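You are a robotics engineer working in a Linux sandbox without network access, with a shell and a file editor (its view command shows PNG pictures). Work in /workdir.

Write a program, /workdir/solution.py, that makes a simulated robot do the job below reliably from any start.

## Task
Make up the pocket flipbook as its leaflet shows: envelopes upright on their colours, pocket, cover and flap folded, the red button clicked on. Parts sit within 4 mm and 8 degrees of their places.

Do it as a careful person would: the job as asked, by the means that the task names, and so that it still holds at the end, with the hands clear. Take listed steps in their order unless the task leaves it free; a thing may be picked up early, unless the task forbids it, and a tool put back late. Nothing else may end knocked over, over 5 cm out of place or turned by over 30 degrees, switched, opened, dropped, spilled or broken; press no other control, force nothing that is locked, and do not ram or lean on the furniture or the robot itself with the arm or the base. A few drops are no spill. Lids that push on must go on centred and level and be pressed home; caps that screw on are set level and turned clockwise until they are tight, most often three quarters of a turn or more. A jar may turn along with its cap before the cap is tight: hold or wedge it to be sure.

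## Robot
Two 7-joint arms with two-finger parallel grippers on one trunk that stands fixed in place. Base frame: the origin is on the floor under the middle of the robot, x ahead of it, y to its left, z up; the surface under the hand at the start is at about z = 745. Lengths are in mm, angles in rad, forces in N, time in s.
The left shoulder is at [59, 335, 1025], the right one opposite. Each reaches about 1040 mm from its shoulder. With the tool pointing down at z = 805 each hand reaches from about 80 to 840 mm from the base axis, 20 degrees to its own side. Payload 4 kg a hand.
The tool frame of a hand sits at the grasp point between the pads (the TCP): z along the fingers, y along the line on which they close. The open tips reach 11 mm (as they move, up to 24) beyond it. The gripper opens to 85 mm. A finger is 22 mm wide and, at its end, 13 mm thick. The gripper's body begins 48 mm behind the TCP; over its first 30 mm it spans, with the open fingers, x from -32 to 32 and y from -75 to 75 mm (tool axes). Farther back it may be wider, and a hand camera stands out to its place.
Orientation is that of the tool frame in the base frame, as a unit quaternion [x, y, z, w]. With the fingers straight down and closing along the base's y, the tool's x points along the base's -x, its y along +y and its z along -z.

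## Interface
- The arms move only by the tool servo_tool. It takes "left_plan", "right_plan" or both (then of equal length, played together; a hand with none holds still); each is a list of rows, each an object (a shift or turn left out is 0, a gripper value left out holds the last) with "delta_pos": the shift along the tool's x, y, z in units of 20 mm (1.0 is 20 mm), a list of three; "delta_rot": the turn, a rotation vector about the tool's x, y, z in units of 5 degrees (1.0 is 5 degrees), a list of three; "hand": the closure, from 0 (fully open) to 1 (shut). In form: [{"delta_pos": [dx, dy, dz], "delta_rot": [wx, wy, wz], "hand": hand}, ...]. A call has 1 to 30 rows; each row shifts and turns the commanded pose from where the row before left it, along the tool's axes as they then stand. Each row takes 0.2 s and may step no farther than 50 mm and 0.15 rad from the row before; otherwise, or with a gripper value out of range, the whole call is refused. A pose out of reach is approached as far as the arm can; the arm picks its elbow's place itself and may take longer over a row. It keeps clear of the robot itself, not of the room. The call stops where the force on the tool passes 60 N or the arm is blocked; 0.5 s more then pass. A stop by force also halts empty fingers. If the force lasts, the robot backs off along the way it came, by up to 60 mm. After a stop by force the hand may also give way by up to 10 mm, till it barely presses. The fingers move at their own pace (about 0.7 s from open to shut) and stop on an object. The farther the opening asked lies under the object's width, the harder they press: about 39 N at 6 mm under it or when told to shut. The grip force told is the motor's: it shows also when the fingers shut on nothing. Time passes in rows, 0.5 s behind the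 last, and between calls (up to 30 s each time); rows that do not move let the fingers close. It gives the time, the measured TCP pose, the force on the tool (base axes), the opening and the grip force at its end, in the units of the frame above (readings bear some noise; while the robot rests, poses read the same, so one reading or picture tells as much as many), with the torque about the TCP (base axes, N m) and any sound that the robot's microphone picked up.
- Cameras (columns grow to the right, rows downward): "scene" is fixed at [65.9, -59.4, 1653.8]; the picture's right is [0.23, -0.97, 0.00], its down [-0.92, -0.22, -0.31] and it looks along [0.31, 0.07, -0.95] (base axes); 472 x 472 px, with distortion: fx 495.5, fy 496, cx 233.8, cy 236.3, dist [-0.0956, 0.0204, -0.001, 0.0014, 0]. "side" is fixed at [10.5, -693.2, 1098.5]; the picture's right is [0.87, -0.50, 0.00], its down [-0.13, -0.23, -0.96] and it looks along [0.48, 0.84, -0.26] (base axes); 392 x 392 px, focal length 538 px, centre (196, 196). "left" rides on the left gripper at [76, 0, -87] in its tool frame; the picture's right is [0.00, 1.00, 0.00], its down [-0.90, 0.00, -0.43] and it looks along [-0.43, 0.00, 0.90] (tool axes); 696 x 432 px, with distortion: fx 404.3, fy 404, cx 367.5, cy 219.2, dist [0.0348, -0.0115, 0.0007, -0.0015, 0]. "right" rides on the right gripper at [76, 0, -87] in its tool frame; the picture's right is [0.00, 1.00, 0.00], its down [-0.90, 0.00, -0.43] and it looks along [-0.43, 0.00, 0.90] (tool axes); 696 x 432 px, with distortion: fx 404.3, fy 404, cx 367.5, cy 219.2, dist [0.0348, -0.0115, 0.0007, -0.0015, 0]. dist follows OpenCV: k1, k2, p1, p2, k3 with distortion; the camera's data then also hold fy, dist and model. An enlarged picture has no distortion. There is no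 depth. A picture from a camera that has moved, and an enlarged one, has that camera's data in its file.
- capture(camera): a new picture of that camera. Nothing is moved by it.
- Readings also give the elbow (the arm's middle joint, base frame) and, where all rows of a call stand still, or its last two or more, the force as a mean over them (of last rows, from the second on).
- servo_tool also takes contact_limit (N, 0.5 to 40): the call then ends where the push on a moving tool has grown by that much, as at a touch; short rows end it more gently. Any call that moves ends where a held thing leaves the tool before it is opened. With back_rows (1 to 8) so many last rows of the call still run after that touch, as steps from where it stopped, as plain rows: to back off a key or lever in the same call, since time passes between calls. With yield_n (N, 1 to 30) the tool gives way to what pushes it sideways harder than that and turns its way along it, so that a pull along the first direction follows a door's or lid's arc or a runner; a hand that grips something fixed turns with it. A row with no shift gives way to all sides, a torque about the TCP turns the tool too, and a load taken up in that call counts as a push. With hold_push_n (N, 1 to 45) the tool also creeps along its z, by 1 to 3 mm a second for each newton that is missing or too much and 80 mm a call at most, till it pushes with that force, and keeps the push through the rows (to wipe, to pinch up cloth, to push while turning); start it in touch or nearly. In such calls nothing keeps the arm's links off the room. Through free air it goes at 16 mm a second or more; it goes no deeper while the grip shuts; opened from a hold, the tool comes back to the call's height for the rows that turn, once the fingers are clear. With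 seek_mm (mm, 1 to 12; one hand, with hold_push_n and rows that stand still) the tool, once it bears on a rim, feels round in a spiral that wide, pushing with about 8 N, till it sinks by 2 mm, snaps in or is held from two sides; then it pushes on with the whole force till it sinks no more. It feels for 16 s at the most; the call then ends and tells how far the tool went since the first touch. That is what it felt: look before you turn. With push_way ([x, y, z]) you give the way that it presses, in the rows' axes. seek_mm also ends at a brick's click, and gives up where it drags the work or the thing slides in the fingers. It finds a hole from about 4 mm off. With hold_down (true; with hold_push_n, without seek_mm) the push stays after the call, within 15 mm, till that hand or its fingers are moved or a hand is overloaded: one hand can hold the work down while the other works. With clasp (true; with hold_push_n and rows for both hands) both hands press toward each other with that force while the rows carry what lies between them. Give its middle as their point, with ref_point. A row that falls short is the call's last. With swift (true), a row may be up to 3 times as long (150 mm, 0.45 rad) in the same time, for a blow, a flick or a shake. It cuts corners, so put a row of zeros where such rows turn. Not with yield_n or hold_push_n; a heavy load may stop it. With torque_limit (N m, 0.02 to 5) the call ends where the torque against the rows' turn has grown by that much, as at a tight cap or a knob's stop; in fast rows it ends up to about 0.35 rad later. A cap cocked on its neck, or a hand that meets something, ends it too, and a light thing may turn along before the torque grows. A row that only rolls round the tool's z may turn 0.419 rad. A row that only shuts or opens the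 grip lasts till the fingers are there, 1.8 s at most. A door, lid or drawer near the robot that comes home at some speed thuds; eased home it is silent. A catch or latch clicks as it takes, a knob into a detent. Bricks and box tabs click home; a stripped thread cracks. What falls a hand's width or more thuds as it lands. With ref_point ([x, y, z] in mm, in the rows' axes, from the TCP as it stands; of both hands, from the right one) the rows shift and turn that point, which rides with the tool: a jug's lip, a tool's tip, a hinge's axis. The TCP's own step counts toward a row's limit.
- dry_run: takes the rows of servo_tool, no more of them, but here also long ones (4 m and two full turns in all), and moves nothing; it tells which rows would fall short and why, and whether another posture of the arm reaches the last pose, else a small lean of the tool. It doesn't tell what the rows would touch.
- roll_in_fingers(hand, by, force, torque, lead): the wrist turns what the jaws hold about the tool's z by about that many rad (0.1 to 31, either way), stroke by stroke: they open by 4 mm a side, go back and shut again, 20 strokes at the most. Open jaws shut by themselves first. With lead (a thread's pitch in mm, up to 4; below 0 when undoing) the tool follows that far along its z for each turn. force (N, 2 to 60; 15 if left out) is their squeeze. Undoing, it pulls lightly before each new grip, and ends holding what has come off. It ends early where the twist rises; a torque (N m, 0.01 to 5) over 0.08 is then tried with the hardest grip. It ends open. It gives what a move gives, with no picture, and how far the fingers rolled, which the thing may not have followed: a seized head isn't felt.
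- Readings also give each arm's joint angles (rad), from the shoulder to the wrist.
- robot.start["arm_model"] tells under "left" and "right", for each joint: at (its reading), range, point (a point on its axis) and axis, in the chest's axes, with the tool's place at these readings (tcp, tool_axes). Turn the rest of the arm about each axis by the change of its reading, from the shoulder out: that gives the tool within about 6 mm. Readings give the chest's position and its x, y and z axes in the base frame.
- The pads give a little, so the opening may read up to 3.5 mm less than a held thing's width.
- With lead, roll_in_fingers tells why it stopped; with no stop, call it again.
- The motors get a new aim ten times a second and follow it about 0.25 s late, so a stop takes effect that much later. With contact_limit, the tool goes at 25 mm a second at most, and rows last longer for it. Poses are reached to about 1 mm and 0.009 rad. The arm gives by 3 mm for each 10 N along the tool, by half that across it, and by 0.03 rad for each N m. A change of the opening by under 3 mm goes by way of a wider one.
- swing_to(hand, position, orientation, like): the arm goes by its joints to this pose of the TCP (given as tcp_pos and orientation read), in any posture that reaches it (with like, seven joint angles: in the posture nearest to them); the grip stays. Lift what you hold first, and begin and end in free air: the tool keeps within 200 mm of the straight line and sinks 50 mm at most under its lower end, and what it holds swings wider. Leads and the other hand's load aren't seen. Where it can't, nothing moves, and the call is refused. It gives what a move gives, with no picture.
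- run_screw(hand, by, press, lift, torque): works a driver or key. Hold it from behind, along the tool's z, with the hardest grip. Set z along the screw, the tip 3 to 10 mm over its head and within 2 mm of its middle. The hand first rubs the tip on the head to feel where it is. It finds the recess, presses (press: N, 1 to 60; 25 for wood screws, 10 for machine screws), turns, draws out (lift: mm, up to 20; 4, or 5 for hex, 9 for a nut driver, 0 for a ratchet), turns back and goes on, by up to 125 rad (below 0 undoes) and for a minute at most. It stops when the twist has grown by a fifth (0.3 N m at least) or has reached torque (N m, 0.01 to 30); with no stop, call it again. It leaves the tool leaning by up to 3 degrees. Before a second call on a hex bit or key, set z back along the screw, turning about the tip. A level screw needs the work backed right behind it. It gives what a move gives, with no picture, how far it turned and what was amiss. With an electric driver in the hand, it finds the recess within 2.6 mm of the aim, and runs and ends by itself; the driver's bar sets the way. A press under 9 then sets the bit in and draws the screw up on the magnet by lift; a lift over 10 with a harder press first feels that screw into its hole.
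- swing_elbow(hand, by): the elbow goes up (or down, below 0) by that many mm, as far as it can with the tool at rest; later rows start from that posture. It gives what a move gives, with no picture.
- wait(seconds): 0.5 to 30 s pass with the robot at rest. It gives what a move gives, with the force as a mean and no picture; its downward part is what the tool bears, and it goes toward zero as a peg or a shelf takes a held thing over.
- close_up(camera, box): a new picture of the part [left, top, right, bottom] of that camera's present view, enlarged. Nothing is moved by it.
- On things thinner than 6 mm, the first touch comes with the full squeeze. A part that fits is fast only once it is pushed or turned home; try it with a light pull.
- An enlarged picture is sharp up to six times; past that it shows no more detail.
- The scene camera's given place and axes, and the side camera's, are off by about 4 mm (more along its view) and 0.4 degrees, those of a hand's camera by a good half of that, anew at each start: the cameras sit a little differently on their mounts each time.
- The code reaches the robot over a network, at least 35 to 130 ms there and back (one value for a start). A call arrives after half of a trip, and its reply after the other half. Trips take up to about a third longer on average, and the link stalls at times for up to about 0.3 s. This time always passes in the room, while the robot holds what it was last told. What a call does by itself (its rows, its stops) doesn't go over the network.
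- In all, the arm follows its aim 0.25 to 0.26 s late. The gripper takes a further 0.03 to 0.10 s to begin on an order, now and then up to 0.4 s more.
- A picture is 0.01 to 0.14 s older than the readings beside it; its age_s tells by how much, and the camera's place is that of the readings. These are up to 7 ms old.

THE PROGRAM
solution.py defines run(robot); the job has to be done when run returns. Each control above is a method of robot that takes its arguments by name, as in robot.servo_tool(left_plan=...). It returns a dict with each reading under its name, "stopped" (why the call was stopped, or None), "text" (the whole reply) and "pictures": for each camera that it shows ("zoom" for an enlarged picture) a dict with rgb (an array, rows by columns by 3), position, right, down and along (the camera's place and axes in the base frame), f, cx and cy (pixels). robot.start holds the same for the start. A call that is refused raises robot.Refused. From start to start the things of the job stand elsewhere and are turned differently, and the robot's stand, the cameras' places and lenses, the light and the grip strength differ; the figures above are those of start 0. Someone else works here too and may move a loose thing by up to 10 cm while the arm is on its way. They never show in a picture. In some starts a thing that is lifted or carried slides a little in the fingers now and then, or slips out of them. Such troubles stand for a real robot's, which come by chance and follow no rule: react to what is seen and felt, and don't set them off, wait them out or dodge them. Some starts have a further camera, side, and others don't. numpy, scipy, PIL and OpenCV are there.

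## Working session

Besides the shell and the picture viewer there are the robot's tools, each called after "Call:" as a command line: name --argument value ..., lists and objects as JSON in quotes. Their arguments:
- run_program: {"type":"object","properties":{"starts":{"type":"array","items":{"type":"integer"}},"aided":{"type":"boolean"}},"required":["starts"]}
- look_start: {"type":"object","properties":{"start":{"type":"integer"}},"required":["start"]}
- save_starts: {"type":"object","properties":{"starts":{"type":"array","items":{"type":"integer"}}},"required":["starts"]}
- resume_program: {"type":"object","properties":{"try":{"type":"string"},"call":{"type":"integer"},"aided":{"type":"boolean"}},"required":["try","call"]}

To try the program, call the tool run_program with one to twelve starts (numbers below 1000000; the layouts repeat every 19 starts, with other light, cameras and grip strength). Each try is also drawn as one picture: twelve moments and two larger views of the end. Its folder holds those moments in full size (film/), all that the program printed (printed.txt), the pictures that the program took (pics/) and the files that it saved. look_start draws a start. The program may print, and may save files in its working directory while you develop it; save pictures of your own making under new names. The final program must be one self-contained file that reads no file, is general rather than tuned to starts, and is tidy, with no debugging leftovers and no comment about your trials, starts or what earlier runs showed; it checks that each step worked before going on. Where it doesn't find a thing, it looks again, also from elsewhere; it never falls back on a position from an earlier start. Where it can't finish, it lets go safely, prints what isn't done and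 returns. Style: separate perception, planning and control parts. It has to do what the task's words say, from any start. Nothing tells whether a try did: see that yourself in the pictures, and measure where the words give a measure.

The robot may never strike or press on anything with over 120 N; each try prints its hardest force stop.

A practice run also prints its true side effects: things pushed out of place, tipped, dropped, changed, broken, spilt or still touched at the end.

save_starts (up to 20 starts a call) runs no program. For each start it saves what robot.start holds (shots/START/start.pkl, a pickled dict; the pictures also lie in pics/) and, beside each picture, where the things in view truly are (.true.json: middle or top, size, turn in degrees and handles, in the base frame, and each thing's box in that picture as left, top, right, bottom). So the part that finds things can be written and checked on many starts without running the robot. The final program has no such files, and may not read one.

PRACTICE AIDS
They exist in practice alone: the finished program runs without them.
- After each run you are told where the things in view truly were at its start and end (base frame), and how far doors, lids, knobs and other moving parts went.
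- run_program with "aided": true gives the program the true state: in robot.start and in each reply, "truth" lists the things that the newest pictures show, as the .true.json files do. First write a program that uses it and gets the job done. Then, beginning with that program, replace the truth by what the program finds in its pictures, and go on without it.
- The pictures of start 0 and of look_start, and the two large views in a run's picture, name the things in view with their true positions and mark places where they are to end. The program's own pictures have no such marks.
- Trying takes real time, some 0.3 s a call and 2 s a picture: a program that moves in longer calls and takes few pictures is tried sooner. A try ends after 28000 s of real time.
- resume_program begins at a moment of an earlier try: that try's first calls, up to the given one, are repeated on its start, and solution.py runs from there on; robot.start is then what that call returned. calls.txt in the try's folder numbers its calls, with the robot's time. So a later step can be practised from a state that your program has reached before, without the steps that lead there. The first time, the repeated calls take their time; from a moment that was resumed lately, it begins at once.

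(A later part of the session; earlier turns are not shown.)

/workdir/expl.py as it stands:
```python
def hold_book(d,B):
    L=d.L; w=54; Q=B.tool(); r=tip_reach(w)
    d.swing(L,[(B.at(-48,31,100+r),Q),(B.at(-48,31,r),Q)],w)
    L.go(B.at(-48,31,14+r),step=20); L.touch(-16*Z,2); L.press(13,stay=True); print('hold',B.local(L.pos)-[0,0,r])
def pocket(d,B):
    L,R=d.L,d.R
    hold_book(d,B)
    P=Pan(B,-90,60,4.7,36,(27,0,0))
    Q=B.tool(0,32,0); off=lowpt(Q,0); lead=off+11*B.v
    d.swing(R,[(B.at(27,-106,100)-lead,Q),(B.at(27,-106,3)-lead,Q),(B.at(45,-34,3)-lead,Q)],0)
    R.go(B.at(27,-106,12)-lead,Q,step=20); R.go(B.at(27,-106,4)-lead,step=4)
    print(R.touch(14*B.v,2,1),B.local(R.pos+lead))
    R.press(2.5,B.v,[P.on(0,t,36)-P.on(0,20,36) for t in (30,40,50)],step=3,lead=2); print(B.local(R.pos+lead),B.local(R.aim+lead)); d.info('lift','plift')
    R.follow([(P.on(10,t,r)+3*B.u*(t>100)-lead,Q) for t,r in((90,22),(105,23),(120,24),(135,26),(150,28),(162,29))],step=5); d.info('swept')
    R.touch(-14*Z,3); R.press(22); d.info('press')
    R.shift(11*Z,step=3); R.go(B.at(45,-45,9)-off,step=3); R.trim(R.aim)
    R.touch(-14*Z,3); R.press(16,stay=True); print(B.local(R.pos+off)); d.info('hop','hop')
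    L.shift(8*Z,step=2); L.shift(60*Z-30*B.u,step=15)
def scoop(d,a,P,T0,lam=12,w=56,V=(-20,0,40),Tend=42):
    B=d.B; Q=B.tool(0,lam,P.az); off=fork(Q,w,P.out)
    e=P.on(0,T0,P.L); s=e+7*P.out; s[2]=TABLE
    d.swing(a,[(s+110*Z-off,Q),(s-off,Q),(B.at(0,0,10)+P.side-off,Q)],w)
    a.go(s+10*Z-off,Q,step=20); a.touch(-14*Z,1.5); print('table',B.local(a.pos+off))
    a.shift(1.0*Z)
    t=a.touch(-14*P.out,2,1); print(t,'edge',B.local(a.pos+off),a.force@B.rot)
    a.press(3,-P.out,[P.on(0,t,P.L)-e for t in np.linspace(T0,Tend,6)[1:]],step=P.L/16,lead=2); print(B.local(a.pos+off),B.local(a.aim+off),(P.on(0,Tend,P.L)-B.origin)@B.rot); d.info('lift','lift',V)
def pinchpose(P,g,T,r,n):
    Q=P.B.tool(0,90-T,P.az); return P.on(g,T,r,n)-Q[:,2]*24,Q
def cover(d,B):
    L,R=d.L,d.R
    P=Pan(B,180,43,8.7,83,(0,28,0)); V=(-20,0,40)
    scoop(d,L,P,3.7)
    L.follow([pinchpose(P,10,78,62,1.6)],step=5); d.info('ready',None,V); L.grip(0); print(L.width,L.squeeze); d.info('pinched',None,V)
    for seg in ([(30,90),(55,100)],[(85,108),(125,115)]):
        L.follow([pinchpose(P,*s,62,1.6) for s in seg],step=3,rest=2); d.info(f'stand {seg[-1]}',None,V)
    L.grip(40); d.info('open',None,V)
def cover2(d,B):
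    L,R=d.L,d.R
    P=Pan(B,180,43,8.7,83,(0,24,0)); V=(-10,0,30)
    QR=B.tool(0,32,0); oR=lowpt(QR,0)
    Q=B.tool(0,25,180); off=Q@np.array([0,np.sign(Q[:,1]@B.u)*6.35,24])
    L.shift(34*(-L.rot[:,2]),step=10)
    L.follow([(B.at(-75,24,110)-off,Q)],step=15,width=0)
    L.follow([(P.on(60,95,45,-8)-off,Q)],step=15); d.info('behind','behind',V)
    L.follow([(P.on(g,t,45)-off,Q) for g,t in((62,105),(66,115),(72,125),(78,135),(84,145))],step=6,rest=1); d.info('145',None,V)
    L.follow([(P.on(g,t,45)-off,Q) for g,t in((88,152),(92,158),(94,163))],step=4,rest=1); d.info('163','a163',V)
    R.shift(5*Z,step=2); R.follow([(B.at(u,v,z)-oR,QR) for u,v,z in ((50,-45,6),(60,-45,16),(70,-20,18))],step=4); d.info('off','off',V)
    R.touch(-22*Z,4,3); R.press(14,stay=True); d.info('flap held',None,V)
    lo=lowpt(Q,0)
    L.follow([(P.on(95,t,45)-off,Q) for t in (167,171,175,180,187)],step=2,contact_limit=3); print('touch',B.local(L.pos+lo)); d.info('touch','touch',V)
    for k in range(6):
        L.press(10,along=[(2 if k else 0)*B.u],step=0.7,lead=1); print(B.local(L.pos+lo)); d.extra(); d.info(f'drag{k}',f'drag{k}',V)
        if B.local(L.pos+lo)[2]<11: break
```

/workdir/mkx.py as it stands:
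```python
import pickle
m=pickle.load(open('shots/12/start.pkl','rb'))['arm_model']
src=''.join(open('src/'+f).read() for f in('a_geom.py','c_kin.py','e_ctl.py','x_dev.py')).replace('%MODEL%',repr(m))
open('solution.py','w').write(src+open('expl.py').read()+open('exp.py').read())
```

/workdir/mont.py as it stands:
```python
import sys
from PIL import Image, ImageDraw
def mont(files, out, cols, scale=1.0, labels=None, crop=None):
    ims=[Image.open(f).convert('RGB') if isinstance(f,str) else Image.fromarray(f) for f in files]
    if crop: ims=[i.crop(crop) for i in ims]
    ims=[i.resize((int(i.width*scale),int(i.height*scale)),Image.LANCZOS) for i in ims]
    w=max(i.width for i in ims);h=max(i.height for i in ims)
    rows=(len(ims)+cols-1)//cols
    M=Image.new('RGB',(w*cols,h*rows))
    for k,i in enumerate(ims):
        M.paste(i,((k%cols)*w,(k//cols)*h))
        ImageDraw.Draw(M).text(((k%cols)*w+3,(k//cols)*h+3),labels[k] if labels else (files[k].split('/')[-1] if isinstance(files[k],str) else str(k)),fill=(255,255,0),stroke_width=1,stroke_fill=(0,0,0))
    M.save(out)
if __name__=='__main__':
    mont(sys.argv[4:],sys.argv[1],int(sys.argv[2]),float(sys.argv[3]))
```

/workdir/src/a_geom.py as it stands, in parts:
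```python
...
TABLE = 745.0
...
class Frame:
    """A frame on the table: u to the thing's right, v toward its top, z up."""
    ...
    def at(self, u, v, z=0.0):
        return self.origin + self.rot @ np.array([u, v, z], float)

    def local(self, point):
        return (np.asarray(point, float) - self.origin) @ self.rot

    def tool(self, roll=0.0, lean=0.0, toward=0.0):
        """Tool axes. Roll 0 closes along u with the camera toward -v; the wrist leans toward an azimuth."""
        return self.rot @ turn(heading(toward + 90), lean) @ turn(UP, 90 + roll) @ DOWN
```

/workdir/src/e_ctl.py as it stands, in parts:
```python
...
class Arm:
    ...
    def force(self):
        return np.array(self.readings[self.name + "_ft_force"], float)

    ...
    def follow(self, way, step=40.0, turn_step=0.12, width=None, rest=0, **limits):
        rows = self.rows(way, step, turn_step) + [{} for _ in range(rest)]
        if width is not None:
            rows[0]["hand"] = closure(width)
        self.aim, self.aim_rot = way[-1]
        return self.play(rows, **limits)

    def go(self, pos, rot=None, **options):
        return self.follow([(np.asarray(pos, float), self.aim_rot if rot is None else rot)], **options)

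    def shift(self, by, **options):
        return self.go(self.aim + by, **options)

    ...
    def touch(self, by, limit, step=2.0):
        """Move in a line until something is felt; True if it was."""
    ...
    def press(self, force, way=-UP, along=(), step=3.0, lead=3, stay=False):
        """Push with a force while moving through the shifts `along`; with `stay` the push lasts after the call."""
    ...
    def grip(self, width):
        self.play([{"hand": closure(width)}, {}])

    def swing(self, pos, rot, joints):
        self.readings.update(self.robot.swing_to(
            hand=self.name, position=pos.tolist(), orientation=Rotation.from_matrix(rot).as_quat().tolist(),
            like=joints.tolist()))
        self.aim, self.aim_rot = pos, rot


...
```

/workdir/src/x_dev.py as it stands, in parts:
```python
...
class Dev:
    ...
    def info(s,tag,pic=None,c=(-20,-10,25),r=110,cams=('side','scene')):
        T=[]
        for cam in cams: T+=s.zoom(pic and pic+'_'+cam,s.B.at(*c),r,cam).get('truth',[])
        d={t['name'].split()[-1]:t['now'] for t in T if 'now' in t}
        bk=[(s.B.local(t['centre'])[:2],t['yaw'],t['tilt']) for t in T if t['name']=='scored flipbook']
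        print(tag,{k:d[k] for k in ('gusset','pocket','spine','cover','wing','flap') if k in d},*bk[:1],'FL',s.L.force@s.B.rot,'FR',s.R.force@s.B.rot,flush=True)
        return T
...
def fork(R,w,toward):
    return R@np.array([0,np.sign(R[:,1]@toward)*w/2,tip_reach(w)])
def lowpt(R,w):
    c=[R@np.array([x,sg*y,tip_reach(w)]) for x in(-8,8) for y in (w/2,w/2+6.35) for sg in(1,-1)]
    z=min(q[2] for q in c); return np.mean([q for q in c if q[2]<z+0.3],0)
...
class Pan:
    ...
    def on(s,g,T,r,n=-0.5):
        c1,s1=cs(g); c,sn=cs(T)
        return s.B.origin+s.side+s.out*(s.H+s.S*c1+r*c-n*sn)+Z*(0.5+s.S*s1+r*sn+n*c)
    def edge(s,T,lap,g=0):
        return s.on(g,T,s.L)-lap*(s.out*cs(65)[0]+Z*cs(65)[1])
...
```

Call:
resume_program --try "014_start12" --call 74 --aided true

```text
start 12: the program ran to its end; ended at 206 s after 86 calls; force stops 0; side effects: folio flap is still touched; picture: runs/030_start12/film.png
truly, at the start (base frame, mm): scored flipbook middle [481.0, -29.0, 755.0], turned -109.0 degrees; hook-backed envelope middle [483.0, 156.0, 759.0], turned -87.0 degrees; hook-backed envelope middle [431.0, -257.0, 759.0], turned -75.0 degrees; hook-backed envelope middle [514.0, -235.0, 759.0], turned -75.0 degrees; hook-backed envelope middle [397.0, 151.0, 759.0], turned -87.0 degrees; closure button middle [338.0, 53.0, 751.0], turned -123.0 degrees; snowy roof middle [472.0, 248.0, 775.0], turned -90.0 degrees; window wall middle [569.0, 280.0, 780.0], turned -90.0 degrees; tall fir half middle [631.0, 260.0, 797.0], turned -90.0 degrees; envelope rest middle [440.0, 153.0, 751.0], turned 3.0 degrees; gable wall middle [631.0, 344.0, 806.0], turned -90.0 degrees; scored flipbook cover middle [511.0, 60.0, 751.0],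 turned to 6.9 degrees (shut 90.0, open 0.0); short fir half middle [569.0, 364.0, 785.0], turned -90.0 degrees; battery tea light middle [370.0, 255.0, 763.0], turned -90.0 degrees; scored flipbook spine middle [496.0, 16.0, 746.0], turned to -0.0 degrees (shut 90.0, open 0.0); scored flipbook gusset middle [422.0, -9.0, 746.0], turned to -0.0 degrees (shut 90.0, open 0.0)
truly, at the end (base frame, mm): scored flipbook middle [482.0, -26.0, 755.0], turned -109.0 degrees; hook-backed envelope middle [537.0, 37.0, 779.0], turned -110.0 degrees; hook-backed envelope middle [479.0, 57.0, 778.0], turned -110.0 degrees; hook-backed envelope middle [515.0, -35.0, 748.0], turned -110.0 degrees; hook-backed envelope middle [455.0, -14.0, 748.0], turned -110.0 degrees; closure button middle [338.0, 53.0, 751.0], turned -123.0 degrees; scored flipbook closure flap middle [458.0, -94.0, 746.0], turned to 1.1 degrees (shut 90.0, open 0.0); scored flipbook wing middle [466.0, -72.0, 746.0], turned to -1.2 degrees (shut 90.0, open 0.0); scored flipbook spine middle [498.0, 19.0, 746.0], turned to 0.1 degrees (shut 90.0, open 0.0); scored flipbook cover middle [508.0, 48.0, 777.0], turned to 49.3 degrees (shut 90.0, open 0.0); scored flipbook pocket middle [420.0, -16.0, 762.0], turned to 83.7 degrees (shut 90.0, open 0.0); scored flipbook gusset middle [423.0, -5.0, 747.0], turned to 17.6 degrees (shut 90.0, open 0.0); envelope rest middle [472.0, -246.0, 751.0], turned 15.0 degrees; envelope rest middle [440.0, 153.0, 751.0], turned 3.0 degrees; pocket flipbook leaflet middle [722.0, -27.0, 878.0], turned -99.0 degrees; snowy roof middle [472.0, 248.0, 775.0], turned -90.0 degrees
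truly, parts that move: scored flipbook cover turns from 90 (shut) to 0 (open) degrees: 6.9 at the start, 0.1 to 111.4 on the way, 49.3 at the end; scored flipbook spine turns from 90 (shut) to 0 (open) degrees: -0 at the start, -2.1 to 11.5 on the way, 0.1 at the end; scored flipbook gusset turns from 90 (shut) to 0 (open) degrees: -0 at the start, -0 to 39.6 on the way, 17.6 at the end; scored flipbook wing turns from 90 (shut) to 0 (open) degrees: 0.5 at the start, -5.3 to 0.5 on the way, -1.2 at the end; scored flipbook closure flap turns from 90 (shut) to 0 (open) degrees: 22 at the start, -0.4 to 22 on the way, 1.1 at the end; scored flipbook pocket turns from 90 (shut) to 0 (open) degrees: 20 at the start, 20 to 154.9 on the way, 83.7 at the end
[-115.9   28.    53.4] [-115.8   28.    53. ] [-113.7   28.    55.7]
lift {'gusset': 28.3, 'pocket': 143.9, 'spine': 11.5, 'cover': 27.4, 'wing': 0.1, 'flap': 17.3} (array([-0.5, -0.2]), -109.0, 0) FL [-0.8  0.7  1.6] FR [ 4.9 -0.9 14.5]
ready {'gusset': 28.4, 'pocket': 143.8, 'spine': -1.4, 'cover': 56.4, 'wing': 0.2, 'flap': 17.1} (array([-0.5, -0.2]), -109.0, 0) FL [-7.4 -1.3 10.2] FR [ 6.  -0.7 15.5]
1.7 15.1
pinched {'gusset': 28.6, 'pocket': 143.7, 'spine': -2.1, 'cover': 81.2, 'wing': 0.3, 'flap': 16.9} (array([0.5, 0.2]), -109.0, 0) FL [-4.4  1.1 18.3] FR [ 5.5  1.1 16.8]
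stand (55, 100) {'gusset': 28.9, 'pocket': 143.4, 'spine': -0.7, 'cover': 104.1, 'wing': 0.2, 'flap': 16.9} (array([0.5, 0.2]), -109.0, 0) FL [-0.1  0.2  5.5] FR [ 5.8  1.6 16.5]
stand (125, 115) {'gusset': 29.6, 'pocket': 143.0, 'spine': 11.2, 'cover': 111.4, 'wing': 0.0, 'flap': 17.1} (array([-0.5, -0.2]), -109.0, 0) FL [-2.3  1.4 -0.8] FR [ 4.2  2.3 17.7]
open {'gusset': 29.9, 'pocket': 142.7, 'spine': 6.6, 'cover': 102.9, 'wing': 0.1, 'flap': 17.0} (array([-0.5, -0.2]), -109.0, 0) FL [ 0.  -0.4 -0.3] FR [ 6.   0.4 16.7]
behind {'gusset': 30.5, 'pocket': 142.3, 'spine': 0.2, 'cover': 50.6, 'wing': 0.1, 'flap': 17.2} (array([-0.5, -0.2]), -109.0, 0) FL [ 0.7 -0.5 -0.6] FR [ 5.7  0.3 16.6]
145 {'gusset': 30.6, 'pocket': 142.2, 'spine': 0.2, 'cover': 50.6, 'wing': 0.1, 'flap': 17.2} (array([-0.5, -0.2]), -109.0, 0) FL [-0.5  0.8  0.1] FR [ 5.2 -0.3 15.3]
163 {'gusset': 30.6, 'pocket': 142.2, 'spine': 0.2, 'cover': 50.6, 'wing': 0.1, 'flap': 17.2} (array([-0.5, -0.2]), -109.0, 0) FL [-0.5  0.   0.4] FR [ 6.4  0.3 15.8]
off {'gusset': 17.6, 'pocket': 83.8, 'spine': -0.1, 'cover': 49.6, 'wing': -1.1, 'flap': 19.2} (array([-3.3, -1.1]), -109.0, 0) FL [0.1 0.  0.5] FR [-0.4  0.1  0.7]
flap held {'gusset': 17.6, 'pocket': 83.7, 'spine': -0.2, 'cover': 49.3, 'wing': -5.2, 'flap': 4.7} (array([-3.3, -1.1]), -109.0, 1) FL [0.5 0.2 0. ] FR [ 2.8 -0.7 12.9]
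touch [-9.7 22.9  4.6]
touch {'gusset': 17.6, 'pocket': 83.7, 'spine': 0.3, 'cover': 49.3, 'wing': -0.2, 'flap': 0.1} (array([-3.3, -1.1]), -109.0, 0) FL [0.  0.2 1.3] FR [ 2.9 -1.  14.5]
[-9.7 22.7  3.5]
drag0 {'gusset': 17.6, 'pocket': 83.7, 'spine': 0.5, 'cover': 49.3, 'wing': 0.4, 'flap': -0.4} (array([-3.3, -1.1]), -109.0, 0) FL [-0.8 -3.1  7.5] FR [ 2.1 -0.8 14.2]
released {'gusset': 17.6, 'pocket': 83.7, 'spine': 0.1, 'cover': 49.3, 'wing': -1.2, 'flap': 1.1} (array([-3.3, -1.1]), -109.0, 0) FL [-0.3  0.1 -0.7] FR [ 2.8 -1.1 14.7]
```

```bash
cd /workdir && head -16 runs/030_start12/printed.txt | cut -c1-220; python3 mont.py view/a.png 3 0.8 runs/030_start12/{plift,lift,behind}_side.png
```

```text
swing left 50 0.72 [0.12, 1.0, -1.08, 1.31, 0.87, 1.32, 2.28]
hold [-47.   31.6   3.3]
swing right 60 0.44 [-0.37, 0.95, -1.5, 2.32, 1.6, 0.69, 0.68]
True [ 27.5 -99.9   5.1]
[ 26.8 -87.3  20.3] [ 27.  -87.3  19.4]
lift {'gusset': 9.9, 'pocket': 44.0, 'spine': -0.3, 'cover': 0.4, 'wing': 0.5, 'flap': 22.0} (array([0.5, 0.2]), -108.0, 0) FL [ 0.5 -2.5 12.4] FR [-0.3 -0.2  0.5]
swept {'gusset': 7.8, 'pocket': 152.1, 'spine': -0.3, 'cover': 0.4, 'wing': 0.5, 'flap': 22.0} (array([0.5, 0.2]), -108.0, 0) FL [-1.2 -2.7 12.5] FR [-0.2  0.7 -0.2]
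press {'gusset': 39.6, 'pocket': 138.5, 'spine': -0.1, 'cover': 0.2, 'wing': 0.5, 'flap': 22.0} (array([0.5, 0.2]), -108.0, 0) FL [-0.6 -3.2 12. ] FR [ 5.   1.9 17.3]
[ 44.7 -44.2   0.9]
hop {'gusset': 25.3, 'pocket': 146.1, 'spine': -0.2, 'cover': 0.2, 'wing': 0.3, 'flap': 17.4} (array([-0.5, -0.2]), -109.0, 0) FL [-1.3 -1.5 13.6] FR [ 6.   1.  14.3]
swing left 70 0.67 [-0.23, 1.14, -1.44, 1.4, 0.98, 1.37, 2.36]
table [-141.8   27.9    1.7]
True edge [-134.5   27.9    3.6] [-1.1  1.   0.1]
[-115.9   28.    53.4] [-115.8   28.    53. ] [-113.7   28.    55.7]
lift {'gusset': 28.3, 'pocket': 143.9, 'spine': 11.5, 'cover': 27.4, 'wing': 0.1, 'flap': 17.3} (array([-0.5, -0.2]), -109.0, 0) FL [-0.8  0.7  1.6] FR [ 4.9 -0.9 14.5]
ready {'gusset': 28.4, 'pocket': 143.8, 'spine': -1.4, 'cover': 56.4, 'wing': 0.2, 'flap': 17.1} (array([-0.5, -0.2]), -109.0, 0) FL [-7.4 -1.3 10.2] FR [ 6.  -0.7 15.5]
```

View /workdir/view/a.png

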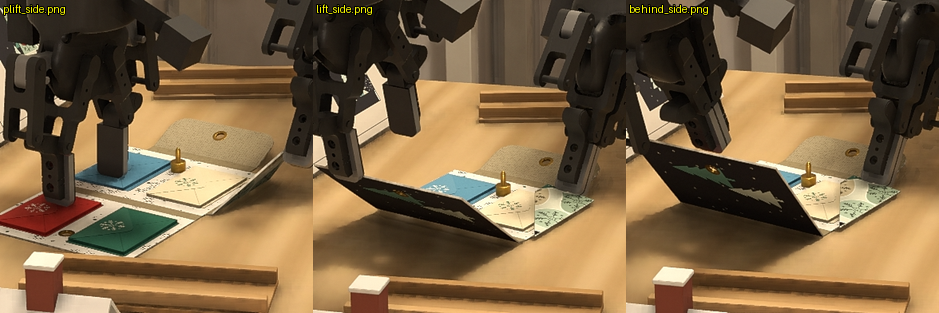

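```bash
cd /workdir && grep -n swing runs/030_start12/calls.txt | tail -2; python3 - <<'EOF'
s=open('/workdir/expl.py').read()
a=s.index('def scoop'); b=s.index('def pinchpose')
s=s[:a]+'''def scoop(d,a,P,T0,lam=12,w=56,V=(-20,0,40),T1=36,T2=16,Tend=45):
    B=d.B; Q=B.tool(0,lam,P.az); off=fork(Q,w,P.out)
    e=P.on(0,T0,P.L); s=e+7*P.out; s[2]=TABLE
    d.swing(a,[(s+110*Z-off,Q),(s-off,Q),(B.at(0,0,10)+P.side-off,Q)],w)
    a.go(s+10*Z-off,Q,step=20); a.touch(-14*Z,1.5); print('table',B.local(a.pos+off)); low=a.aim
    a.shift(0.3*Z)
    t=a.touch(-12*P.out,3,1); print(t,'edge',B.local(a.pos+off),a.force@B.rot)
    a.press(3,-P.out,[P.on(0,t,P.L)-e for t in np.linspace(T0,T1,6)[1:]],step=P.L/16,lead=3); print(B.local(a.pos+off)); d.info('lift',None,V)
    a.follow([(low+(a.aim-low)@Z*Z,Q),(low+3*Z,Q)],step=10); d.info('dropped',None,V)
    t=a.touch(-24*P.out,2,2); print(t,'edge',B.local(a.pos+off),a.force@B.rot)
    e=P.on(0,T2,P.L)
    a.press(2,-P.out,[P.on(0,t,P.L)-e for t in np.linspace(T2,Tend,6)[1:]],step=P.L/16,lead=1); print(B.local(a.pos+off)); d.info('lift','lift',V)
'''+s[b:]
open('/workdir/expl.py','w').write(s)
EOF
cat > exp.py <<'EOF'
def run(robot):
    B=Frame(482,-29.2,-108.8); d=Dev(robot,B); d.R.aim=d.R.aim-4*Z
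    cover(d,B); cover2(d,B)
    d.L.shift(30*Z,step=3); d.info('released','released',(-10,0,30))
EOF
python3 mkx.py
```

```text
81:81 123.4 s swing_to
110:110 154.5 s swing_to
```

Call:
resume_program --try "030_start12" --call 107 --aided true

```text
start 12: the program ran to its end; ended at 214 s after 62 calls; force stops 0; side effects: folio flap is still touched; picture: runs/031_start12/film.png
truly, at the start (base frame, mm): scored flipbook middle [481.0, -29.0, 755.0], turned -109.0 degrees; hook-backed envelope middle [483.0, 156.0, 759.0], turned -87.0 degrees; hook-backed envelope middle [431.0, -257.0, 759.0], turned -75.0 degrees; hook-backed envelope middle [514.0, -235.0, 759.0], turned -75.0 degrees; hook-backed envelope middle [397.0, 151.0, 759.0], turned -87.0 degrees; closure button middle [338.0, 53.0, 751.0], turned -123.0 degrees; snowy roof middle [472.0, 248.0, 775.0], turned -90.0 degrees; window wall middle [569.0, 280.0, 780.0], turned -90.0 degrees; tall fir half middle [631.0, 260.0, 797.0], turned -90.0 degrees; envelope rest middle [440.0, 153.0, 751.0], turned 3.0 degrees; gable wall middle [631.0, 344.0, 806.0], turned -90.0 degrees; scored flipbook cover middle [511.0, 60.0, 751.0], turned to 6.9 degrees (shut 90.0, open 0.0); short fir half middle [569.0, 364.0, 785.0], turned -90.0 degrees; battery tea light middle [370.0, 255.0, 763.0], turned -90.0 degrees; scored flipbook spine middle [496.0, 16.0, 746.0], turned to -0.0 degrees (shut 90.0, open 0.0); scored flipbook gusset middle [422.0, -9.0, 746.0], turned to -0.0 degrees (shut 90.0, open 0.0)
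truly, at the end (base frame, mm): scored flipbook middle [484.0, -28.0, 755.0], turned -110.0 degrees; hook-backed envelope middle [544.0, 49.0, 750.0], turned -110.0 degrees; hook-backed envelope middle [486.0, 69.0, 750.0], turned -110.0 degrees; hook-backed envelope middle [516.0, -37.0, 748.0], turned -110.0 degrees; hook-backed envelope middle [457.0, -16.0, 748.0], turned -110.0 degrees; closure button middle [338.0, 53.0, 751.0], turned -123.0 degrees; scored flipbook closure flap middle [460.0, -96.0, 746.0], turned to 1.2 degrees (shut 90.0, open 0.0); scored flipbook wing middle [467.0, -74.0, 746.0], turned to -1.2 degrees (shut 90.0, open 0.0); scored flipbook spine middle [500.0, 17.0, 746.0], turned to -0.4 degrees (shut 90.0, open 0.0); scored flipbook pocket middle [422.0, -18.0, 762.0], turned to 83.7 degrees (shut 90.0, open 0.0); scored flipbook gusset middle [425.0, -7.0, 747.0], turned to 17.6 degrees (shut 90.0, open 0.0); scored flipbook cover middle [515.0, 60.0, 748.0], turned to 3.7 degrees (shut 90.0, open 0.0); envelope rest middle [472.0, -246.0, 751.0], turned 15.0 degrees; envelope rest middle [440.0, 153.0, 751.0], turned 3.0 degrees; pocket flipbook leaflet middle [722.0, -27.0, 878.0], turned -99.0 degrees; snowy roof middle [472.0, 248.0, 775.0], turned -90.0 degrees
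truly, parts that move: scored flipbook cover turns from 90 (shut) to 0 (open) degrees: 6.9 at the start, -0.1 to 22.4 on the way, 3.7 at the end; scored flipbook spine turns from 90 (shut) to 0 (open) degrees: -0 at the start, -0.9 to 10.8 on the way, -0.4 at the end; scored flipbook gusset turns from 90 (shut) to 0 (open) degrees: -0 at the start, -0 to 40 on the way, 17.6 at the end; scored flipbook wing turns from 90 (shut) to 0 (open) degrees: 0.5 at the start, -5.6 to 0.5 on the way, -1.2 at the end; scored flipbook closure flap turns from 90 (shut) to 0 (open) degrees: 22 at the start, -0.4 to 22 on the way, 1.2 at the end; scored flipbook pocket turns from 90 (shut) to 0 (open) degrees: 20 at the start, 20 to 155 on the way, 83.7 at the end
edge [-118.1   28.     5.2] [ 0.5  0.6 -0.2]
[-87.6  28.2  41.2]
lift {'gusset': 30.7, 'pocket': 142.1, 'spine': -0.3, 'cover': 2.6, 'wing': 0.1, 'flap': 17.3} (array([-0.5,  0.9]), -109.0, 0) FL [0.  0.  0.1] FR [ 3.3 -0.4 15.9]
ready {'gusset': 30.8, 'pocket': 142.0, 'spine': -0.3, 'cover': 2.6, 'wing': 0.1, 'flap': 17.3} (array([-0.5,  0.9]), -109.0, 0) FL [-0.5 -0.2  0.1] FR [ 4.2 -0.7 14.4]
0.1 15.3
pinched {'gusset': 30.9, 'pocket': 141.9, 'spine': -0.3, 'cover': 2.6, 'wing': 0.1, 'flap': 17.3} (array([-0.5,  0.9]), -109.0, 0) FL [ 0.  -0.7  0.3] FR [ 3.5 -0.2 14.8]
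stand (55, 100) {'gusset': 31.2, 'pocket': 141.7, 'spine': -0.3, 'cover': 2.6, 'wing': 0.1, 'flap': 17.3} (array([-0.5,  0.9]), -109.0, 0) FL [ 0.6 -0.2 -0.2] FR [ 4.9 -1.1 15.5]
stand (125, 115) {'gusset': 31.4, 'pocket': 141.6, 'spine': -0.3, 'cover': 2.6, 'wing': 0.1, 'flap': 17.3} (array([-0.5,  0.9]), -109.0, 0) FL [-0.7 -0.1  0.3] FR [ 4.  -1.2 14.4]
open {'gusset': 31.4, 'pocket': 141.5, 'spine': -0.3, 'cover': 2.6, 'wing': 0.1, 'flap': 17.3} (array([-0.5,  0.9]), -109.0, 0) FL [-0.1  0.3  0.3] FR [ 4.  -0.6 15.5]
behind {'gusset': 31.8, 'pocket': 141.3, 'spine': -0.3, 'cover': 2.6, 'wing': 0.1, 'flap': 17.2} (array([-0.5,  0.9]), -109.0, 0) FL [-0.2  0.2  0.3] FR [ 3.6 -1.7 15.3]
145 {'gusset': 31.9, 'pocket': 141.2, 'spine': -0.3, 'cover': 2.7, 'wing': 0.1, 'flap': 17.2} (array([-0.5,  0.9]), -109.0, 0) FL [-0.4 -0.7  0.5] FR [ 3.1 -1.4 15.9]
163 {'gusset': 31.9, 'pocket': 141.2, 'spine': -0.3, 'cover': 2.7, 'wing': 0.1, 'flap': 17.2} (array([-0.5,  0.9]), -109.0, 0) FL [ 0.5 -0.3  0.6] FR [ 4.1 -2.1 16.1]
off {'gusset': 17.6, 'pocket': 83.8, 'spine': -0.6, 'cover': 3.5, 'wing': -0.3, 'flap': 19.3} (array([-1.8,  1.5]), -110.0, 0) FL [ 0.  -0.1  0.5] FR [ 0.3 -0.5 -0.3]
flap held {'gusset': 17.6, 'pocket': 83.7, 'spine': -0.9, 'cover': 3.7, 'wing': -5.6, 'flap': 5.1} (array([-1.8,  1.5]), -110.0, 0) FL [-0.3 -0.7  0. ] FR [ 0.9  1.6 13. ]
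touch [-11.3  23.8   4.4]
touch {'gusset': 17.6, 'pocket': 83.7, 'spine': 0.2, 'cover': 3.7, 'wing': -0.2, 'flap': 0.2} (array([-1.8,  1.5]), -110.0, 0) FL [-0.   0.4  1.1] FR [ 2.2  0.7 12.4]
[-11.5  23.7   3.4]
drag0 {'gusset': 17.6, 'pocket': 83.7, 'spine': 0.5, 'cover': 3.7, 'wing': 0.4, 'flap': -0.4} (array([-1.8,  1.5]), -110.0, 0) FL [-1.6 -2.5  9.3] FR [ 1.9  1.  12.4]
released {'gusset': 17.6, 'pocket': 83.7, 'spine': -0.4, 'cover': 3.7, 'wing': -1.2, 'flap': 1.2} (array([-1.8,  1.5]), -110.0, 0) FL [-0.2  0.2 -0.4] FR [ 1.9  0.9 13. ]
```

```bash
cd /workdir && head -8 runs/031_start12/printed.txt | cut -c1-220
```

```text
swing left 70 0.67 [-0.23, 1.14, -1.44, 1.4, 0.98, 1.37, 2.36]
table [-141.1   27.8    1.7]
True edge [-133.8   28.6    3.1] [-1.5  0.6  0. ]
[-120.5   27.9   46.1]
lift {'gusset': 29.8, 'pocket': 142.8, 'spine': 10.8, 'cover': 22.1, 'wing': 0.0, 'flap': 17.3} (array([-0.2, -0.1]), -109.0, 0) FL [-1.8  0.3  1. ] FR [ 3.7 -0.7 15.1]
dropped {'gusset': 30.2, 'pocket': 142.5, 'spine': -0.3, 'cover': 3.2, 'wing': 0.1, 'flap': 17.3} (array([-0.5,  0.9]), -109.0, 0) FL [-0.7  0.7  0.1] FR [ 3.8  0.3 15.9]
True edge [-118.1   28.     5.2] [ 0.5  0.6 -0.2]
[-87.6  28.2  41.2]
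```

```bash
cd /workdir
python3 - <<'EOF'
s=open('/workdir/expl.py').read()
a=s.index('def scoop'); b=s.index('def pinchpose')
s=s[:a]+'''def scoop(d,a,P,T0,lam=8,w=64,V=(-20,0,40),Tend=66):
    B=d.B; Q=B.tool(0,lam,P.az); off=fork(Q,w,P.out)
    e=P.on(0,T0,P.L); s=e+6*P.out; s[2]=TABLE
    d.swing(a,[(s+110*Z-off,Q),(s-off,Q),(B.at(0,0,10)+P.side-off,Q)],w)
    a.go(s+8*Z-off,Q,step=20); a.touch(-14*Z,1.5); print('table',B.local(a.pos+off))
    a.press(1.5,-Z,[-(10+0.14*(e[2]-TABLE))*P.out],step=2,lead=0); print('edge',B.local(a.pos+off),a.force@B.rot); d.info('edge',None,V)
    a.press(2.5,-P.out,[P.on(0,t,P.L)-e for t in np.linspace(T0,Tend,9)[1:]],step=P.L/14,lead=1); p=a.pos+off; print(B.local(p),np.linalg.norm(p-P.on(0,0,0))); d.info('lift','lift',V)
'''+s[b:]
s=s.replace("L.follow([pinchpose(P,10,78,62,1.6)],step=5); d.info('ready',None,V); L.grip(0); print(L.width,L.squeeze); d.info('pinched',None,V)","print(L.follow([pinchpose(P,10,82,62,1.6)],step=5,contact_limit=5)); d.info('ready',None,V); L.grip(0); print(L.width,L.squeeze); d.info('pinched',None,V); assert L.width>3")
open('/workdir/expl.py','w').write(s)
EOF
python3 mkx.py
```

```text
(no output)
```

Call:
resume_program --try "030_start12" --call 107 --aided true

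```text
start 12: the program crashed; ended at 167 s after 19 calls; force stops 0; side effects: folio pocket is still touched; folio cover is still touched; folio wing is still touched; folio flap is still touched; picture: runs/032_start12/film.png
truly, at the start (base frame, mm): scored flipbook middle [481.0, -29.0, 755.0], turned -109.0 degrees; hook-backed envelope middle [483.0, 156.0, 759.0], turned -87.0 degrees; hook-backed envelope middle [431.0, -257.0, 759.0], turned -75.0 degrees; hook-backed envelope middle [514.0, -235.0, 759.0], turned -75.0 degrees; hook-backed envelope middle [397.0, 151.0, 759.0], turned -87.0 degrees; closure button middle [338.0, 53.0, 751.0], turned -123.0 degrees; snowy roof middle [472.0, 248.0, 775.0], turned -90.0 degrees; window wall middle [569.0, 280.0, 780.0], turned -90.0 degrees; tall fir half middle [631.0, 260.0, 797.0], turned -90.0 degrees; envelope rest middle [440.0, 153.0, 751.0], turned 3.0 degrees; gable wall middle [631.0, 344.0, 806.0], turned -90.0 degrees; scored flipbook cover middle [511.0, 60.0, 751.0], turned to 6.9 degrees (shut 90.0, open 0.0); short fir half middle [569.0, 364.0, 785.0], turned -90.0 degrees; battery tea light middle [370.0, 255.0, 763.0], turned -90.0 degrees; scored flipbook spine middle [496.0, 16.0, 746.0], turned to -0.0 degrees (shut 90.0, open 0.0); scored flipbook gusset middle [422.0, -9.0, 746.0], turned to -0.0 degrees (shut 90.0, open 0.0)
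truly, at the end (base frame, mm): scored flipbook middle [482.0, -29.0, 755.0], turned -109.0 degrees; hook-backed envelope middle [529.0, 12.0, 787.0], turned -112.0 degrees; hook-backed envelope middle [471.0, 32.0, 786.0], turned -110.0 degrees; hook-backed envelope middle [515.0, -38.0, 748.0], turned -109.0 degrees; hook-backed envelope middle [455.0, -17.0, 748.0], turned -109.0 degrees; closure button middle [338.0, 53.0, 751.0], turned -123.0 degrees; scored flipbook pocket middle [432.0, -24.0, 750.0], turned to 142.6 degrees (shut 90.0, open 0.0); scored flipbook wing middle [467.0, -75.0, 746.0], turned to 0.2 degrees (shut 90.0, open 0.0); scored flipbook closure flap middle [459.0, -96.0, 751.0], turned to 17.1 degrees (shut 90.0, open 0.0); scored flipbook gusset middle [424.0, -9.0, 747.0], turned to 30.0 degrees (shut 90.0, open 0.0); scored flipbook cover middle [501.0, 24.0, 787.0], turned to 86.0 degrees (shut 90.0, open 0.0); scored flipbook spine middle [498.0, 16.0, 746.0], turned to -2.0 degrees (shut 90.0, open 0.0); envelope rest middle [440.0, 153.0, 751.0], turned 3.0 degrees; envelope rest middle [472.0, -246.0, 751.0], turned 15.0 degrees; pocket flipbook leaflet middle [722.0, -27.0, 878.0], turned -99.0 degrees; snowy roof middle [472.0, 248.0, 775.0], turned -90.0 degrees
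truly, parts that move: scored flipbook cover turns from 90 (shut) to 0 (open) degrees: 6.9 at the start, 2.3 to 86 on the way, 86 at the end; scored flipbook spine turns from 90 (shut) to 0 (open) degrees: -0 at the start, -2 to 10.2 on the way, -2 at the end; scored flipbook gusset turns from 90 (shut) to 0 (open) degrees: -0 at the start, -0 to 30 on the way, 30 at the end; scored flipbook pocket turns from 90 (shut) to 0 (open) degrees: 145 at the start, 142.6 to 145 on the way, 142.6 at the end; scored flipbook wing turns from 90 (shut) to 0 (open) degrees: 0.1 at the start, 0.1 to 0.2 on the way, 0.2 at the end; scored flipbook closure flap turns from 90 (shut) to 0 (open) degrees: 17.6 at the start, 17.1 to 17.6 on the way, 17.1 at the end
swing left 60 0.68 [-0.15, 1.05, -1.28, 1.39, 0.9, 1.31, 2.38]
table [-141.    27.7    1.1]
edge [-133.6   28.6    0.5] [-5.1  0.8  0.7]
edge {'gusset': 29.1, 'pocket': 143.3, 'spine': 0.0, 'cover': 2.3, 'wing': 0.1, 'flap': 17.5} (array([-0.2, -0.1]), -109.0, 0) FL [-5.1  0.8  0.7] FR [ 5.  -2.2 15.8]
[-94.7  27.9  71.8] 83.64717076186896
lift {'gusset': 29.7, 'pocket': 142.8, 'spine': 9.4, 'cover': 49.1, 'wing': 0.1, 'flap': 17.3} (array([-0.2, -0.1]), -109.0, 0) FL [-0.6  0.8 -0.2] FR [ 3.8 -2.3 15.1]
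True
ready {'gusset': 29.9, 'pocket': 142.7, 'spine': 0.6, 'cover': 58.1, 'wing': 0.1, 'flap': 17.3} (array([-0.2, -0.1]), -109.0, 0) FL [-1.9 -0.   1.8] FR [ 4.2 -1.5 14.9]
1.8 15.9
pinched {'gusset': 30.0, 'pocket': 142.6, 'spine': -2.0, 'cover': 86.0, 'wing': 0.2, 'flap': 17.1} (array([-0.2, -0.1]), -109.0, 0) FL [-2.1 -1.  15.6] FR [ 3.6 -0.7 14.1]
Traceback (most recent call last):
  File "solution.py", line 366, in run
    cover(d,B); cover2(d,B)
    ~~~~~^^^^^
  File "solution.py", line 343, in cover
    print(L.follow([pinchpose(P,10,82,62,1.6)],step=5,contact_limit=5)); d.info('ready',None,V); L.grip(0); print(L.width,L.squeeze); d.info('pinched',None,V); assert L.width>3
                                                                                                                                                                       ^^^^^^^^^
AssertionError
```

```bash
cd /workdir && python3 - <<'EOF'
s=open('/workdir/expl.py').read()
a=s.index('def hold_book'); b=s.index('def pocket')
s=s[:a]+'''def hold_book(d,B):
    L=d.L; Q=B.tool(0,25,180); off=lowpt(Q,0)
    d.swing(L,[(B.at(-5,33,100)-off,Q),(B.at(-5,33,0)-off,Q)],0)
    L.go(B.at(-5,33,12)-off,step=20); L.touch(-16*Z,2); L.press(22,stay=True); print('hold',B.local(L.pos+off))
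'''+s[b:]
s=s.replace("L.shift(8*Z,step=2); L.shift(60*Z-30*B.u,step=15)","L.shift(10*Z,step=2); L.shift(60*Z-30*B.u,step=15)")
s=s.replace("Tend=66):","Tend=74):")
s=s.replace("print(L.follow([pinchpose(P,10,82,62,1.6)],step=5,contact_limit=5));",'''w=50; Q=B.tool(0,25,180); off=fork(Q,w,P.out)
    L.shift(10*(P.on(0,70,1)-P.on(0,70,0)),step=4)
    L.follow([(P.on(0,55,102)-off,Q),(P.on(0,30,100)-off,Q),(P.on(0,6,92)-off,Q)],step=15,width=w); d.info('dropped',None,V)
    print(L.follow([(P.on(0,t,r)-off,Q) for t,r in ((10,72),(25,68),(40,67),(52,67))]+[pinchpose(P,10,82,62,1.6)],step=5,contact_limit=5));''')
s=s.replace("    L.follow([(P.on(60,95,45,-8)-off,Q)],step=15)","    L.follow([(P.on(50,75,100)-off,Q),(P.on(50,75,50)-off,Q),(P.on(60,95,45)-off,Q)],step=12)")
s=s.replace("    L.follow([(B.at(-75,24,110)-off,Q)],step=15,width=0)","    L.follow([(P.on(50,95,103)-off,Q)],step=15,width=0)")
open('/workdir/expl.py','w').write(s)
EOF
cat > exp.py <<'EOF'
def run(robot):
    B=Frame(482,-29.4,-108.8); d=Dev(robot,B)
    pocket(d,B); cover(d,B); cover2(d,B)
    d.L.shift(30*Z,step=3); d.info('released','released',(-10,0,30))
EOF
python3 mkx.py
```

```text
(no output)
```

Call:
resume_program --try "014_start12" --call 74 --aided true

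```text
start 12: the program ran to its end; ended at 220 s after 105 calls; force stops 0; side effects: folio cover is still touched; folio flap is still touched; picture: runs/033_start12/film.png
truly, at the start (base frame, mm): scored flipbook middle [481.0, -29.0, 755.0], turned -109.0 degrees; hook-backed envelope middle [483.0, 156.0, 759.0], turned -87.0 degrees; hook-backed envelope middle [431.0, -257.0, 759.0], turned -75.0 degrees; hook-backed envelope middle [514.0, -235.0, 759.0], turned -75.0 degrees; hook-backed envelope middle [397.0, 151.0, 759.0], turned -87.0 degrees; closure button middle [338.0, 53.0, 751.0], turned -123.0 degrees; snowy roof middle [472.0, 248.0, 775.0], turned -90.0 degrees; window wall middle [569.0, 280.0, 780.0], turned -90.0 degrees; tall fir half middle [631.0, 260.0, 797.0], turned -90.0 degrees; envelope rest middle [440.0, 153.0, 751.0], turned 3.0 degrees; gable wall middle [631.0, 344.0, 806.0], turned -90.0 degrees; scored flipbook cover middle [511.0, 60.0, 751.0], turned to 6.9 degrees (shut 90.0, open 0.0); short fir half middle [569.0, 364.0, 785.0], turned -90.0 degrees; battery tea light middle [370.0, 255.0, 763.0], turned -90.0 degrees; scored flipbook spine middle [496.0, 16.0, 746.0], turned to -0.0 degrees (shut 90.0, open 0.0); scored flipbook gusset middle [422.0, -9.0, 746.0], turned to -0.0 degrees (shut 90.0, open 0.0)
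truly, at the end (base frame, mm): scored flipbook middle [483.0, -30.0, 755.0], turned -110.0 degrees; hook-backed envelope middle [513.0, -38.0, 775.0], turned 70.0 degrees; hook-backed envelope middle [455.0, -16.0, 775.0], turned 70.0 degrees; hook-backed envelope middle [515.0, -39.0, 748.0], turned -110.0 degrees; hook-backed envelope middle [456.0, -17.0, 748.0], turned -110.0 degrees; closure button middle [338.0, 53.0, 751.0], turned -123.0 degrees; scored flipbook closure flap middle [458.0, -97.0, 746.0], turned to 0.5 degrees (shut 90.0, open 0.0); scored flipbook cover middle [484.0, -26.0, 777.0], turned to 19.9 degrees (shut 90.0, open 0.0); scored flipbook wing middle [466.0, -75.0, 746.0], turned to -0.5 degrees (shut 90.0, open 0.0); scored flipbook spine middle [496.0, 8.0, 750.0], turned to 125.4 degrees (shut 90.0, open 0.0); scored flipbook pocket middle [421.0, -20.0, 762.0], turned to 84.9 degrees (shut 90.0, open 0.0); scored flipbook gusset middle [424.0, -9.0, 747.0], turned to 18.3 degrees (shut 90.0, open 0.0); envelope rest middle [472.0, -246.0, 751.0], turned 15.0 degrees; envelope rest middle [440.0, 153.0, 751.0], turned 3.0 degrees; pocket flipbook leaflet middle [722.0, -27.0, 878.0], turned -99.0 degrees; snowy roof middle [472.0, 248.0, 775.0], turned -90.0 degrees
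truly, parts that move: scored flipbook cover turns from 90 (shut) to 0 (open) degrees: 6.9 at the start, 3.7 to 68.6 on the way, 19.9 at the end; scored flipbook spine turns from 90 (shut) to 0 (open) degrees: -0 at the start, -0.1 to 156.2 on the way, 125.4 at the end; scored flipbook gusset turns from 90 (shut) to 0 (open) degrees: -0 at the start, -0 to 40.2 on the way, 18.3 at the end; scored flipbook wing turns from 90 (shut) to 0 (open) degrees: 0.5 at the start, -1.9 to 1.1 on the way, -0.5 at the end; scored flipbook closure flap turns from 90 (shut) to 0 (open) degrees: 22 at the start, -0.4 to 22 on the way, 0.5 at the end; scored flipbook pocket turns from 90 (shut) to 0 (open) degrees: 20 at the start, 20 to 155.2 on the way, 84.9 at the end
{'gusset': 31.6, 'pocket': 141.5, 'spine': 63.5, 'cover': 44.4, 'wing': 0.0, 'flap': 17.5} (array([-0.4, -0.1]), -109.0, 0) FL [-0.1 -0.1  0. ] FR [ 3.5 -0.4 15.4]
behind {'gusset': 31.8, 'pocket': 141.3, 'spine': 45.3, 'cover': 53.2, 'wing': 0.1, 'flap': 17.3} (array([-0.4, -0.1]), -109.0, 0) FL [-2.6 -1.   5.4] FR [ 2.6 -1.  16.3]
145 {'gusset': 31.9, 'pocket': 141.3, 'spine': 82.2, 'cover': 62.2, 'wing': 0.0, 'flap': 17.5} (array([-0.4, -0.1]), -109.0, 0) FL [-0.6 -0.   0.4] FR [ 4.  -0.4 16.7]
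163 {'gusset': 31.9, 'pocket': 141.3, 'spine': 98.2, 'cover': 51.8, 'wing': 0.1, 'flap': 16.6} (array([-0.4, -0.1]), -109.0, 0) FL [-8.3 -5.1 14.1] FR [ 3.3  0.1 14.5]
off {'gusset': 19.4, 'pocket': 119.8, 'spine': 133.7, 'cover': 23.6, 'wing': 0.2, 'flap': 18.6} (array([-0.4, -0.1]), -109.0, 0) FL [-0.8  0.6  0.4] FR [0.5 0.1 0.5]
flap held {'gusset': 19.4, 'pocket': 119.4, 'spine': 133.5, 'cover': 23.6, 'wing': -1.9, 'flap': 1.7} (array([-0.4, -0.1]), -109.0, 0) FL [-0.4 -0.9  0.7] FR [ 3.   0.1 13. ]
touch [-9.6 23.3 14. ]
touch {'gusset': 22.3, 'pocket': 137.1, 'spine': 138.0, 'cover': 28.4, 'wing': -0.3, 'flap': 0.3} (array([-0.4, -0.1]), -109.0, 0) FL [ 0.1 -0.5  0.7] FR [ 2.4  0.4 13.9]
[-8.2 23.4 11.8]
drag0 {'gusset': 22.3, 'pocket': 147.5, 'spine': 155.4, 'cover': 8.3, 'wing': 0.4, 'flap': -0.4} (array([-0.4, -0.1]), -110.0, 0) FL [ 1.6 -2.3  7.8] FR [ 3.  -0.1 14.1]
[-8.1 23.4 11.6]
drag1 {'gusset': 22.3, 'pocket': 147.6, 'spine': 155.8, 'cover': 7.9, 'wing': 0.4, 'flap': -0.4} (array([-0.4, -0.1]), -110.0, 0) FL [-1.7 -3.8  9.8] FR [ 3.  -0.4 13.9]
[-8.  23.4 11.6]
drag2 {'gusset': 22.3, 'pocket': 147.6, 'spine': 156.0, 'cover': 7.6, 'wing': 0.4, 'flap': -0.4} (array([-0.4, -0.1]), -110.0, 0) FL [-5.  -3.5 11.2] FR [ 3.4  0.1 15.4]
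[-7.9 23.5 11.6]
drag3 {'gusset': 22.3, 'pocket': 147.6, 'spine': 156.1, 'cover': 7.6, 'wing': 0.4, 'flap': -0.4} (array([-0.4, -0.1]), -110.0, 0) FL [-7.6 -3.3 10.2] FR [ 3.  -0.9 13.9]
[-7.8 23.8 11.9]
drag4 {'gusset': 22.3, 'pocket': 147.6, 'spine': 156.2, 'cover': 7.5, 'wing': 0.4, 'flap': -0.4} (array([-0.4, -0.1]), -110.0, 0) FL [-9.  -3.3 10.3] FR [ 2.1 -0.3 13.6]
[-6.9 24.5 12.1]
drag5 {'gusset': 22.3, 'pocket': 147.7, 'spine': 156.2, 'cover': 7.5, 'wing': 0.4, 'flap': -0.4} (array([0.2, 1.1]), -110.0, 0) FL [-10.2  -3.4  10.8] FR [ 2.1 -0.1 14.3]
released {'gusset': 18.3, 'pocket': 84.9, 'spine': 125.4, 'cover': 19.9, 'wing': -0.5, 'flap': 0.5} (array([0.2, 1.1]), -110.0, 0) FL [-0.2  0.7 -0.5] FR [ 2.8 -0.  14.8]
```

```bash
cd /workdir && head -20 runs/033_start12/printed.txt | cut -c1-200
```

```text
swing left 80 0.76 [-0.15, 1.29, -1.55, 1.4, 1.02, 1.25, 2.26]
hold [-3.9 32.8  2.4]
swing right 60 0.44 [-0.37, 0.95, -1.5, 2.32, 1.61, 0.7, 0.68]
True [  27.  -100.8    4.3]
[ 27.3 -90.   19.8] [ 27.  -89.9  19.4]
lift {'gusset': 10.1, 'pocket': 39.4, 'spine': 0.5, 'cover': 3.8, 'wing': 0.5, 'flap': 22.0} (array([-0.1, -1.1]), -109.0, 0) FL [-3.7 -5.9 21.5] FR [ 0.5 -1.2  0.6]
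swept {'gusset': 8.0, 'pocket': 152.7, 'spine': 0.5, 'cover': 3.8, 'wing': 0.5, 'flap': 22.0} (array([-0.4, -0.1]), -109.0, 0) FL [-3.4 -4.4 21. ] FR [-0.1  0.1  0.1]
press {'gusset': 40.2, 'pocket': 138.1, 'spine': 0.5, 'cover': 3.8, 'wing': 0.5, 'flap': 22.0} (array([-0.4, -0.1]), -109.0, 0) FL [-3.9 -4.8 20.4] FR [ 3.6  1.  18.2]
[ 45.4 -45.1   0.9]
hop {'gusset': 26.7, 'pocket': 145.1, 'spine': 0.5, 'cover': 3.8, 'wing': 0.3, 'flap': 17.6} (array([-0.4, -0.1]), -109.0, 0) FL [-2.8 -4.6 20.6] FR [ 3.4 -1.3 15.9]
swing left 60 0.68 [-0.15, 1.05, -1.28, 1.39, 0.9, 1.31, 2.38]
table [-140.6   27.2    1.1]
edge [-132.9   27.9    0.6] [-4.9  0.8  1.6]
edge {'gusset': 28.9, 'pocket': 143.4, 'spine': 0.1, 'cover': 3.8, 'wing': 0.1, 'flap': 17.7} (array([0.6, 0.2]), -109.0, 0) FL [-4.9  0.8  1.6] FR [ 4.3 -0.1 16. ]
[-68.6  27.3  75. ] 76.84148412625898
lift {'gusset': 29.4, 'pocket': 143.0, 'spine': 14.3, 'cover': 63.1, 'wing': 0.0, 'flap': 17.5} (array([0.6, 0.2]), -109.0, 0) FL [-0.9 -0.5 -0.2] FR [ 4.1 -0.4 15.7]
dropped {'gusset': 30.1, 'pocket': 142.6, 'spine': -0.0, 'cover': 21.0, 'wing': 0.1, 'flap': 17.5} (array([0.6, 0.2]), -109.0, 0) FL [ 0.2  0.2 -0.2] FR [ 3.6 -1.5 15.7]
False
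ready {'gusset': 30.6, 'pocket': 142.2, 'spine': 10.5, 'cover': 56.2, 'wing': 0.0, 'flap': 17.5} (array([-0.4, -0.1]), -109.0, 0) FL [ 0.5 -0.5 -0.2] FR [ 3.6 -1.4 14.7]
4.2 22.0
```

```bash
cd /workdir && sed -n 21,24p runs/033_start12/printed.txt | cut -c1-200; python3 mont.py view/a.png 3 1.0 runs/033_start12/{behind,a163}_side.png runs/033_start12/a163_scene.png
```

```text
pinched {'gusset': 30.6, 'pocket': 142.2, 'spine': 13.9, 'cover': 68.6, 'wing': 0.1, 'flap': 17.4} (array([-0.4, -0.1]), -109.0, 0) FL [-0.2 -1.6  0.4] FR [ 3.8  0.  15.9]
stand (55, 100) {'gusset': 31.4, 'pocket': 141.7, 'spine': 36.0, 'cover': 64.6, 'wing': 1.1, 'flap': 17.6} (array([-0.4, -0.1]), -109.0, 1) FL [-1.8  1.3  0.3] FR [ 3.5 -0.3 16.4]
stand (125, 115) {'gusset': 31.6, 'pocket': 141.4, 'spine': 94.0, 'cover': 24.3, 'wing': -0.1, 'flap': 17.6} (array([-0.4, -0.1]), -109.0, 0) FL [-2.2  1.6  1.3] FR [ 3.6 -0.9 15.3]
open {'gusset': 31.6, 'pocket': 141.5, 'spine': 63.5, 'cover': 44.4, 'wing': 0.0, 'flap': 17.5} (array([-0.4, -0.1]), -109.0, 0) FL [-0.1 -0.1  0. ] FR [ 3.5 -0.4 15.4]
```

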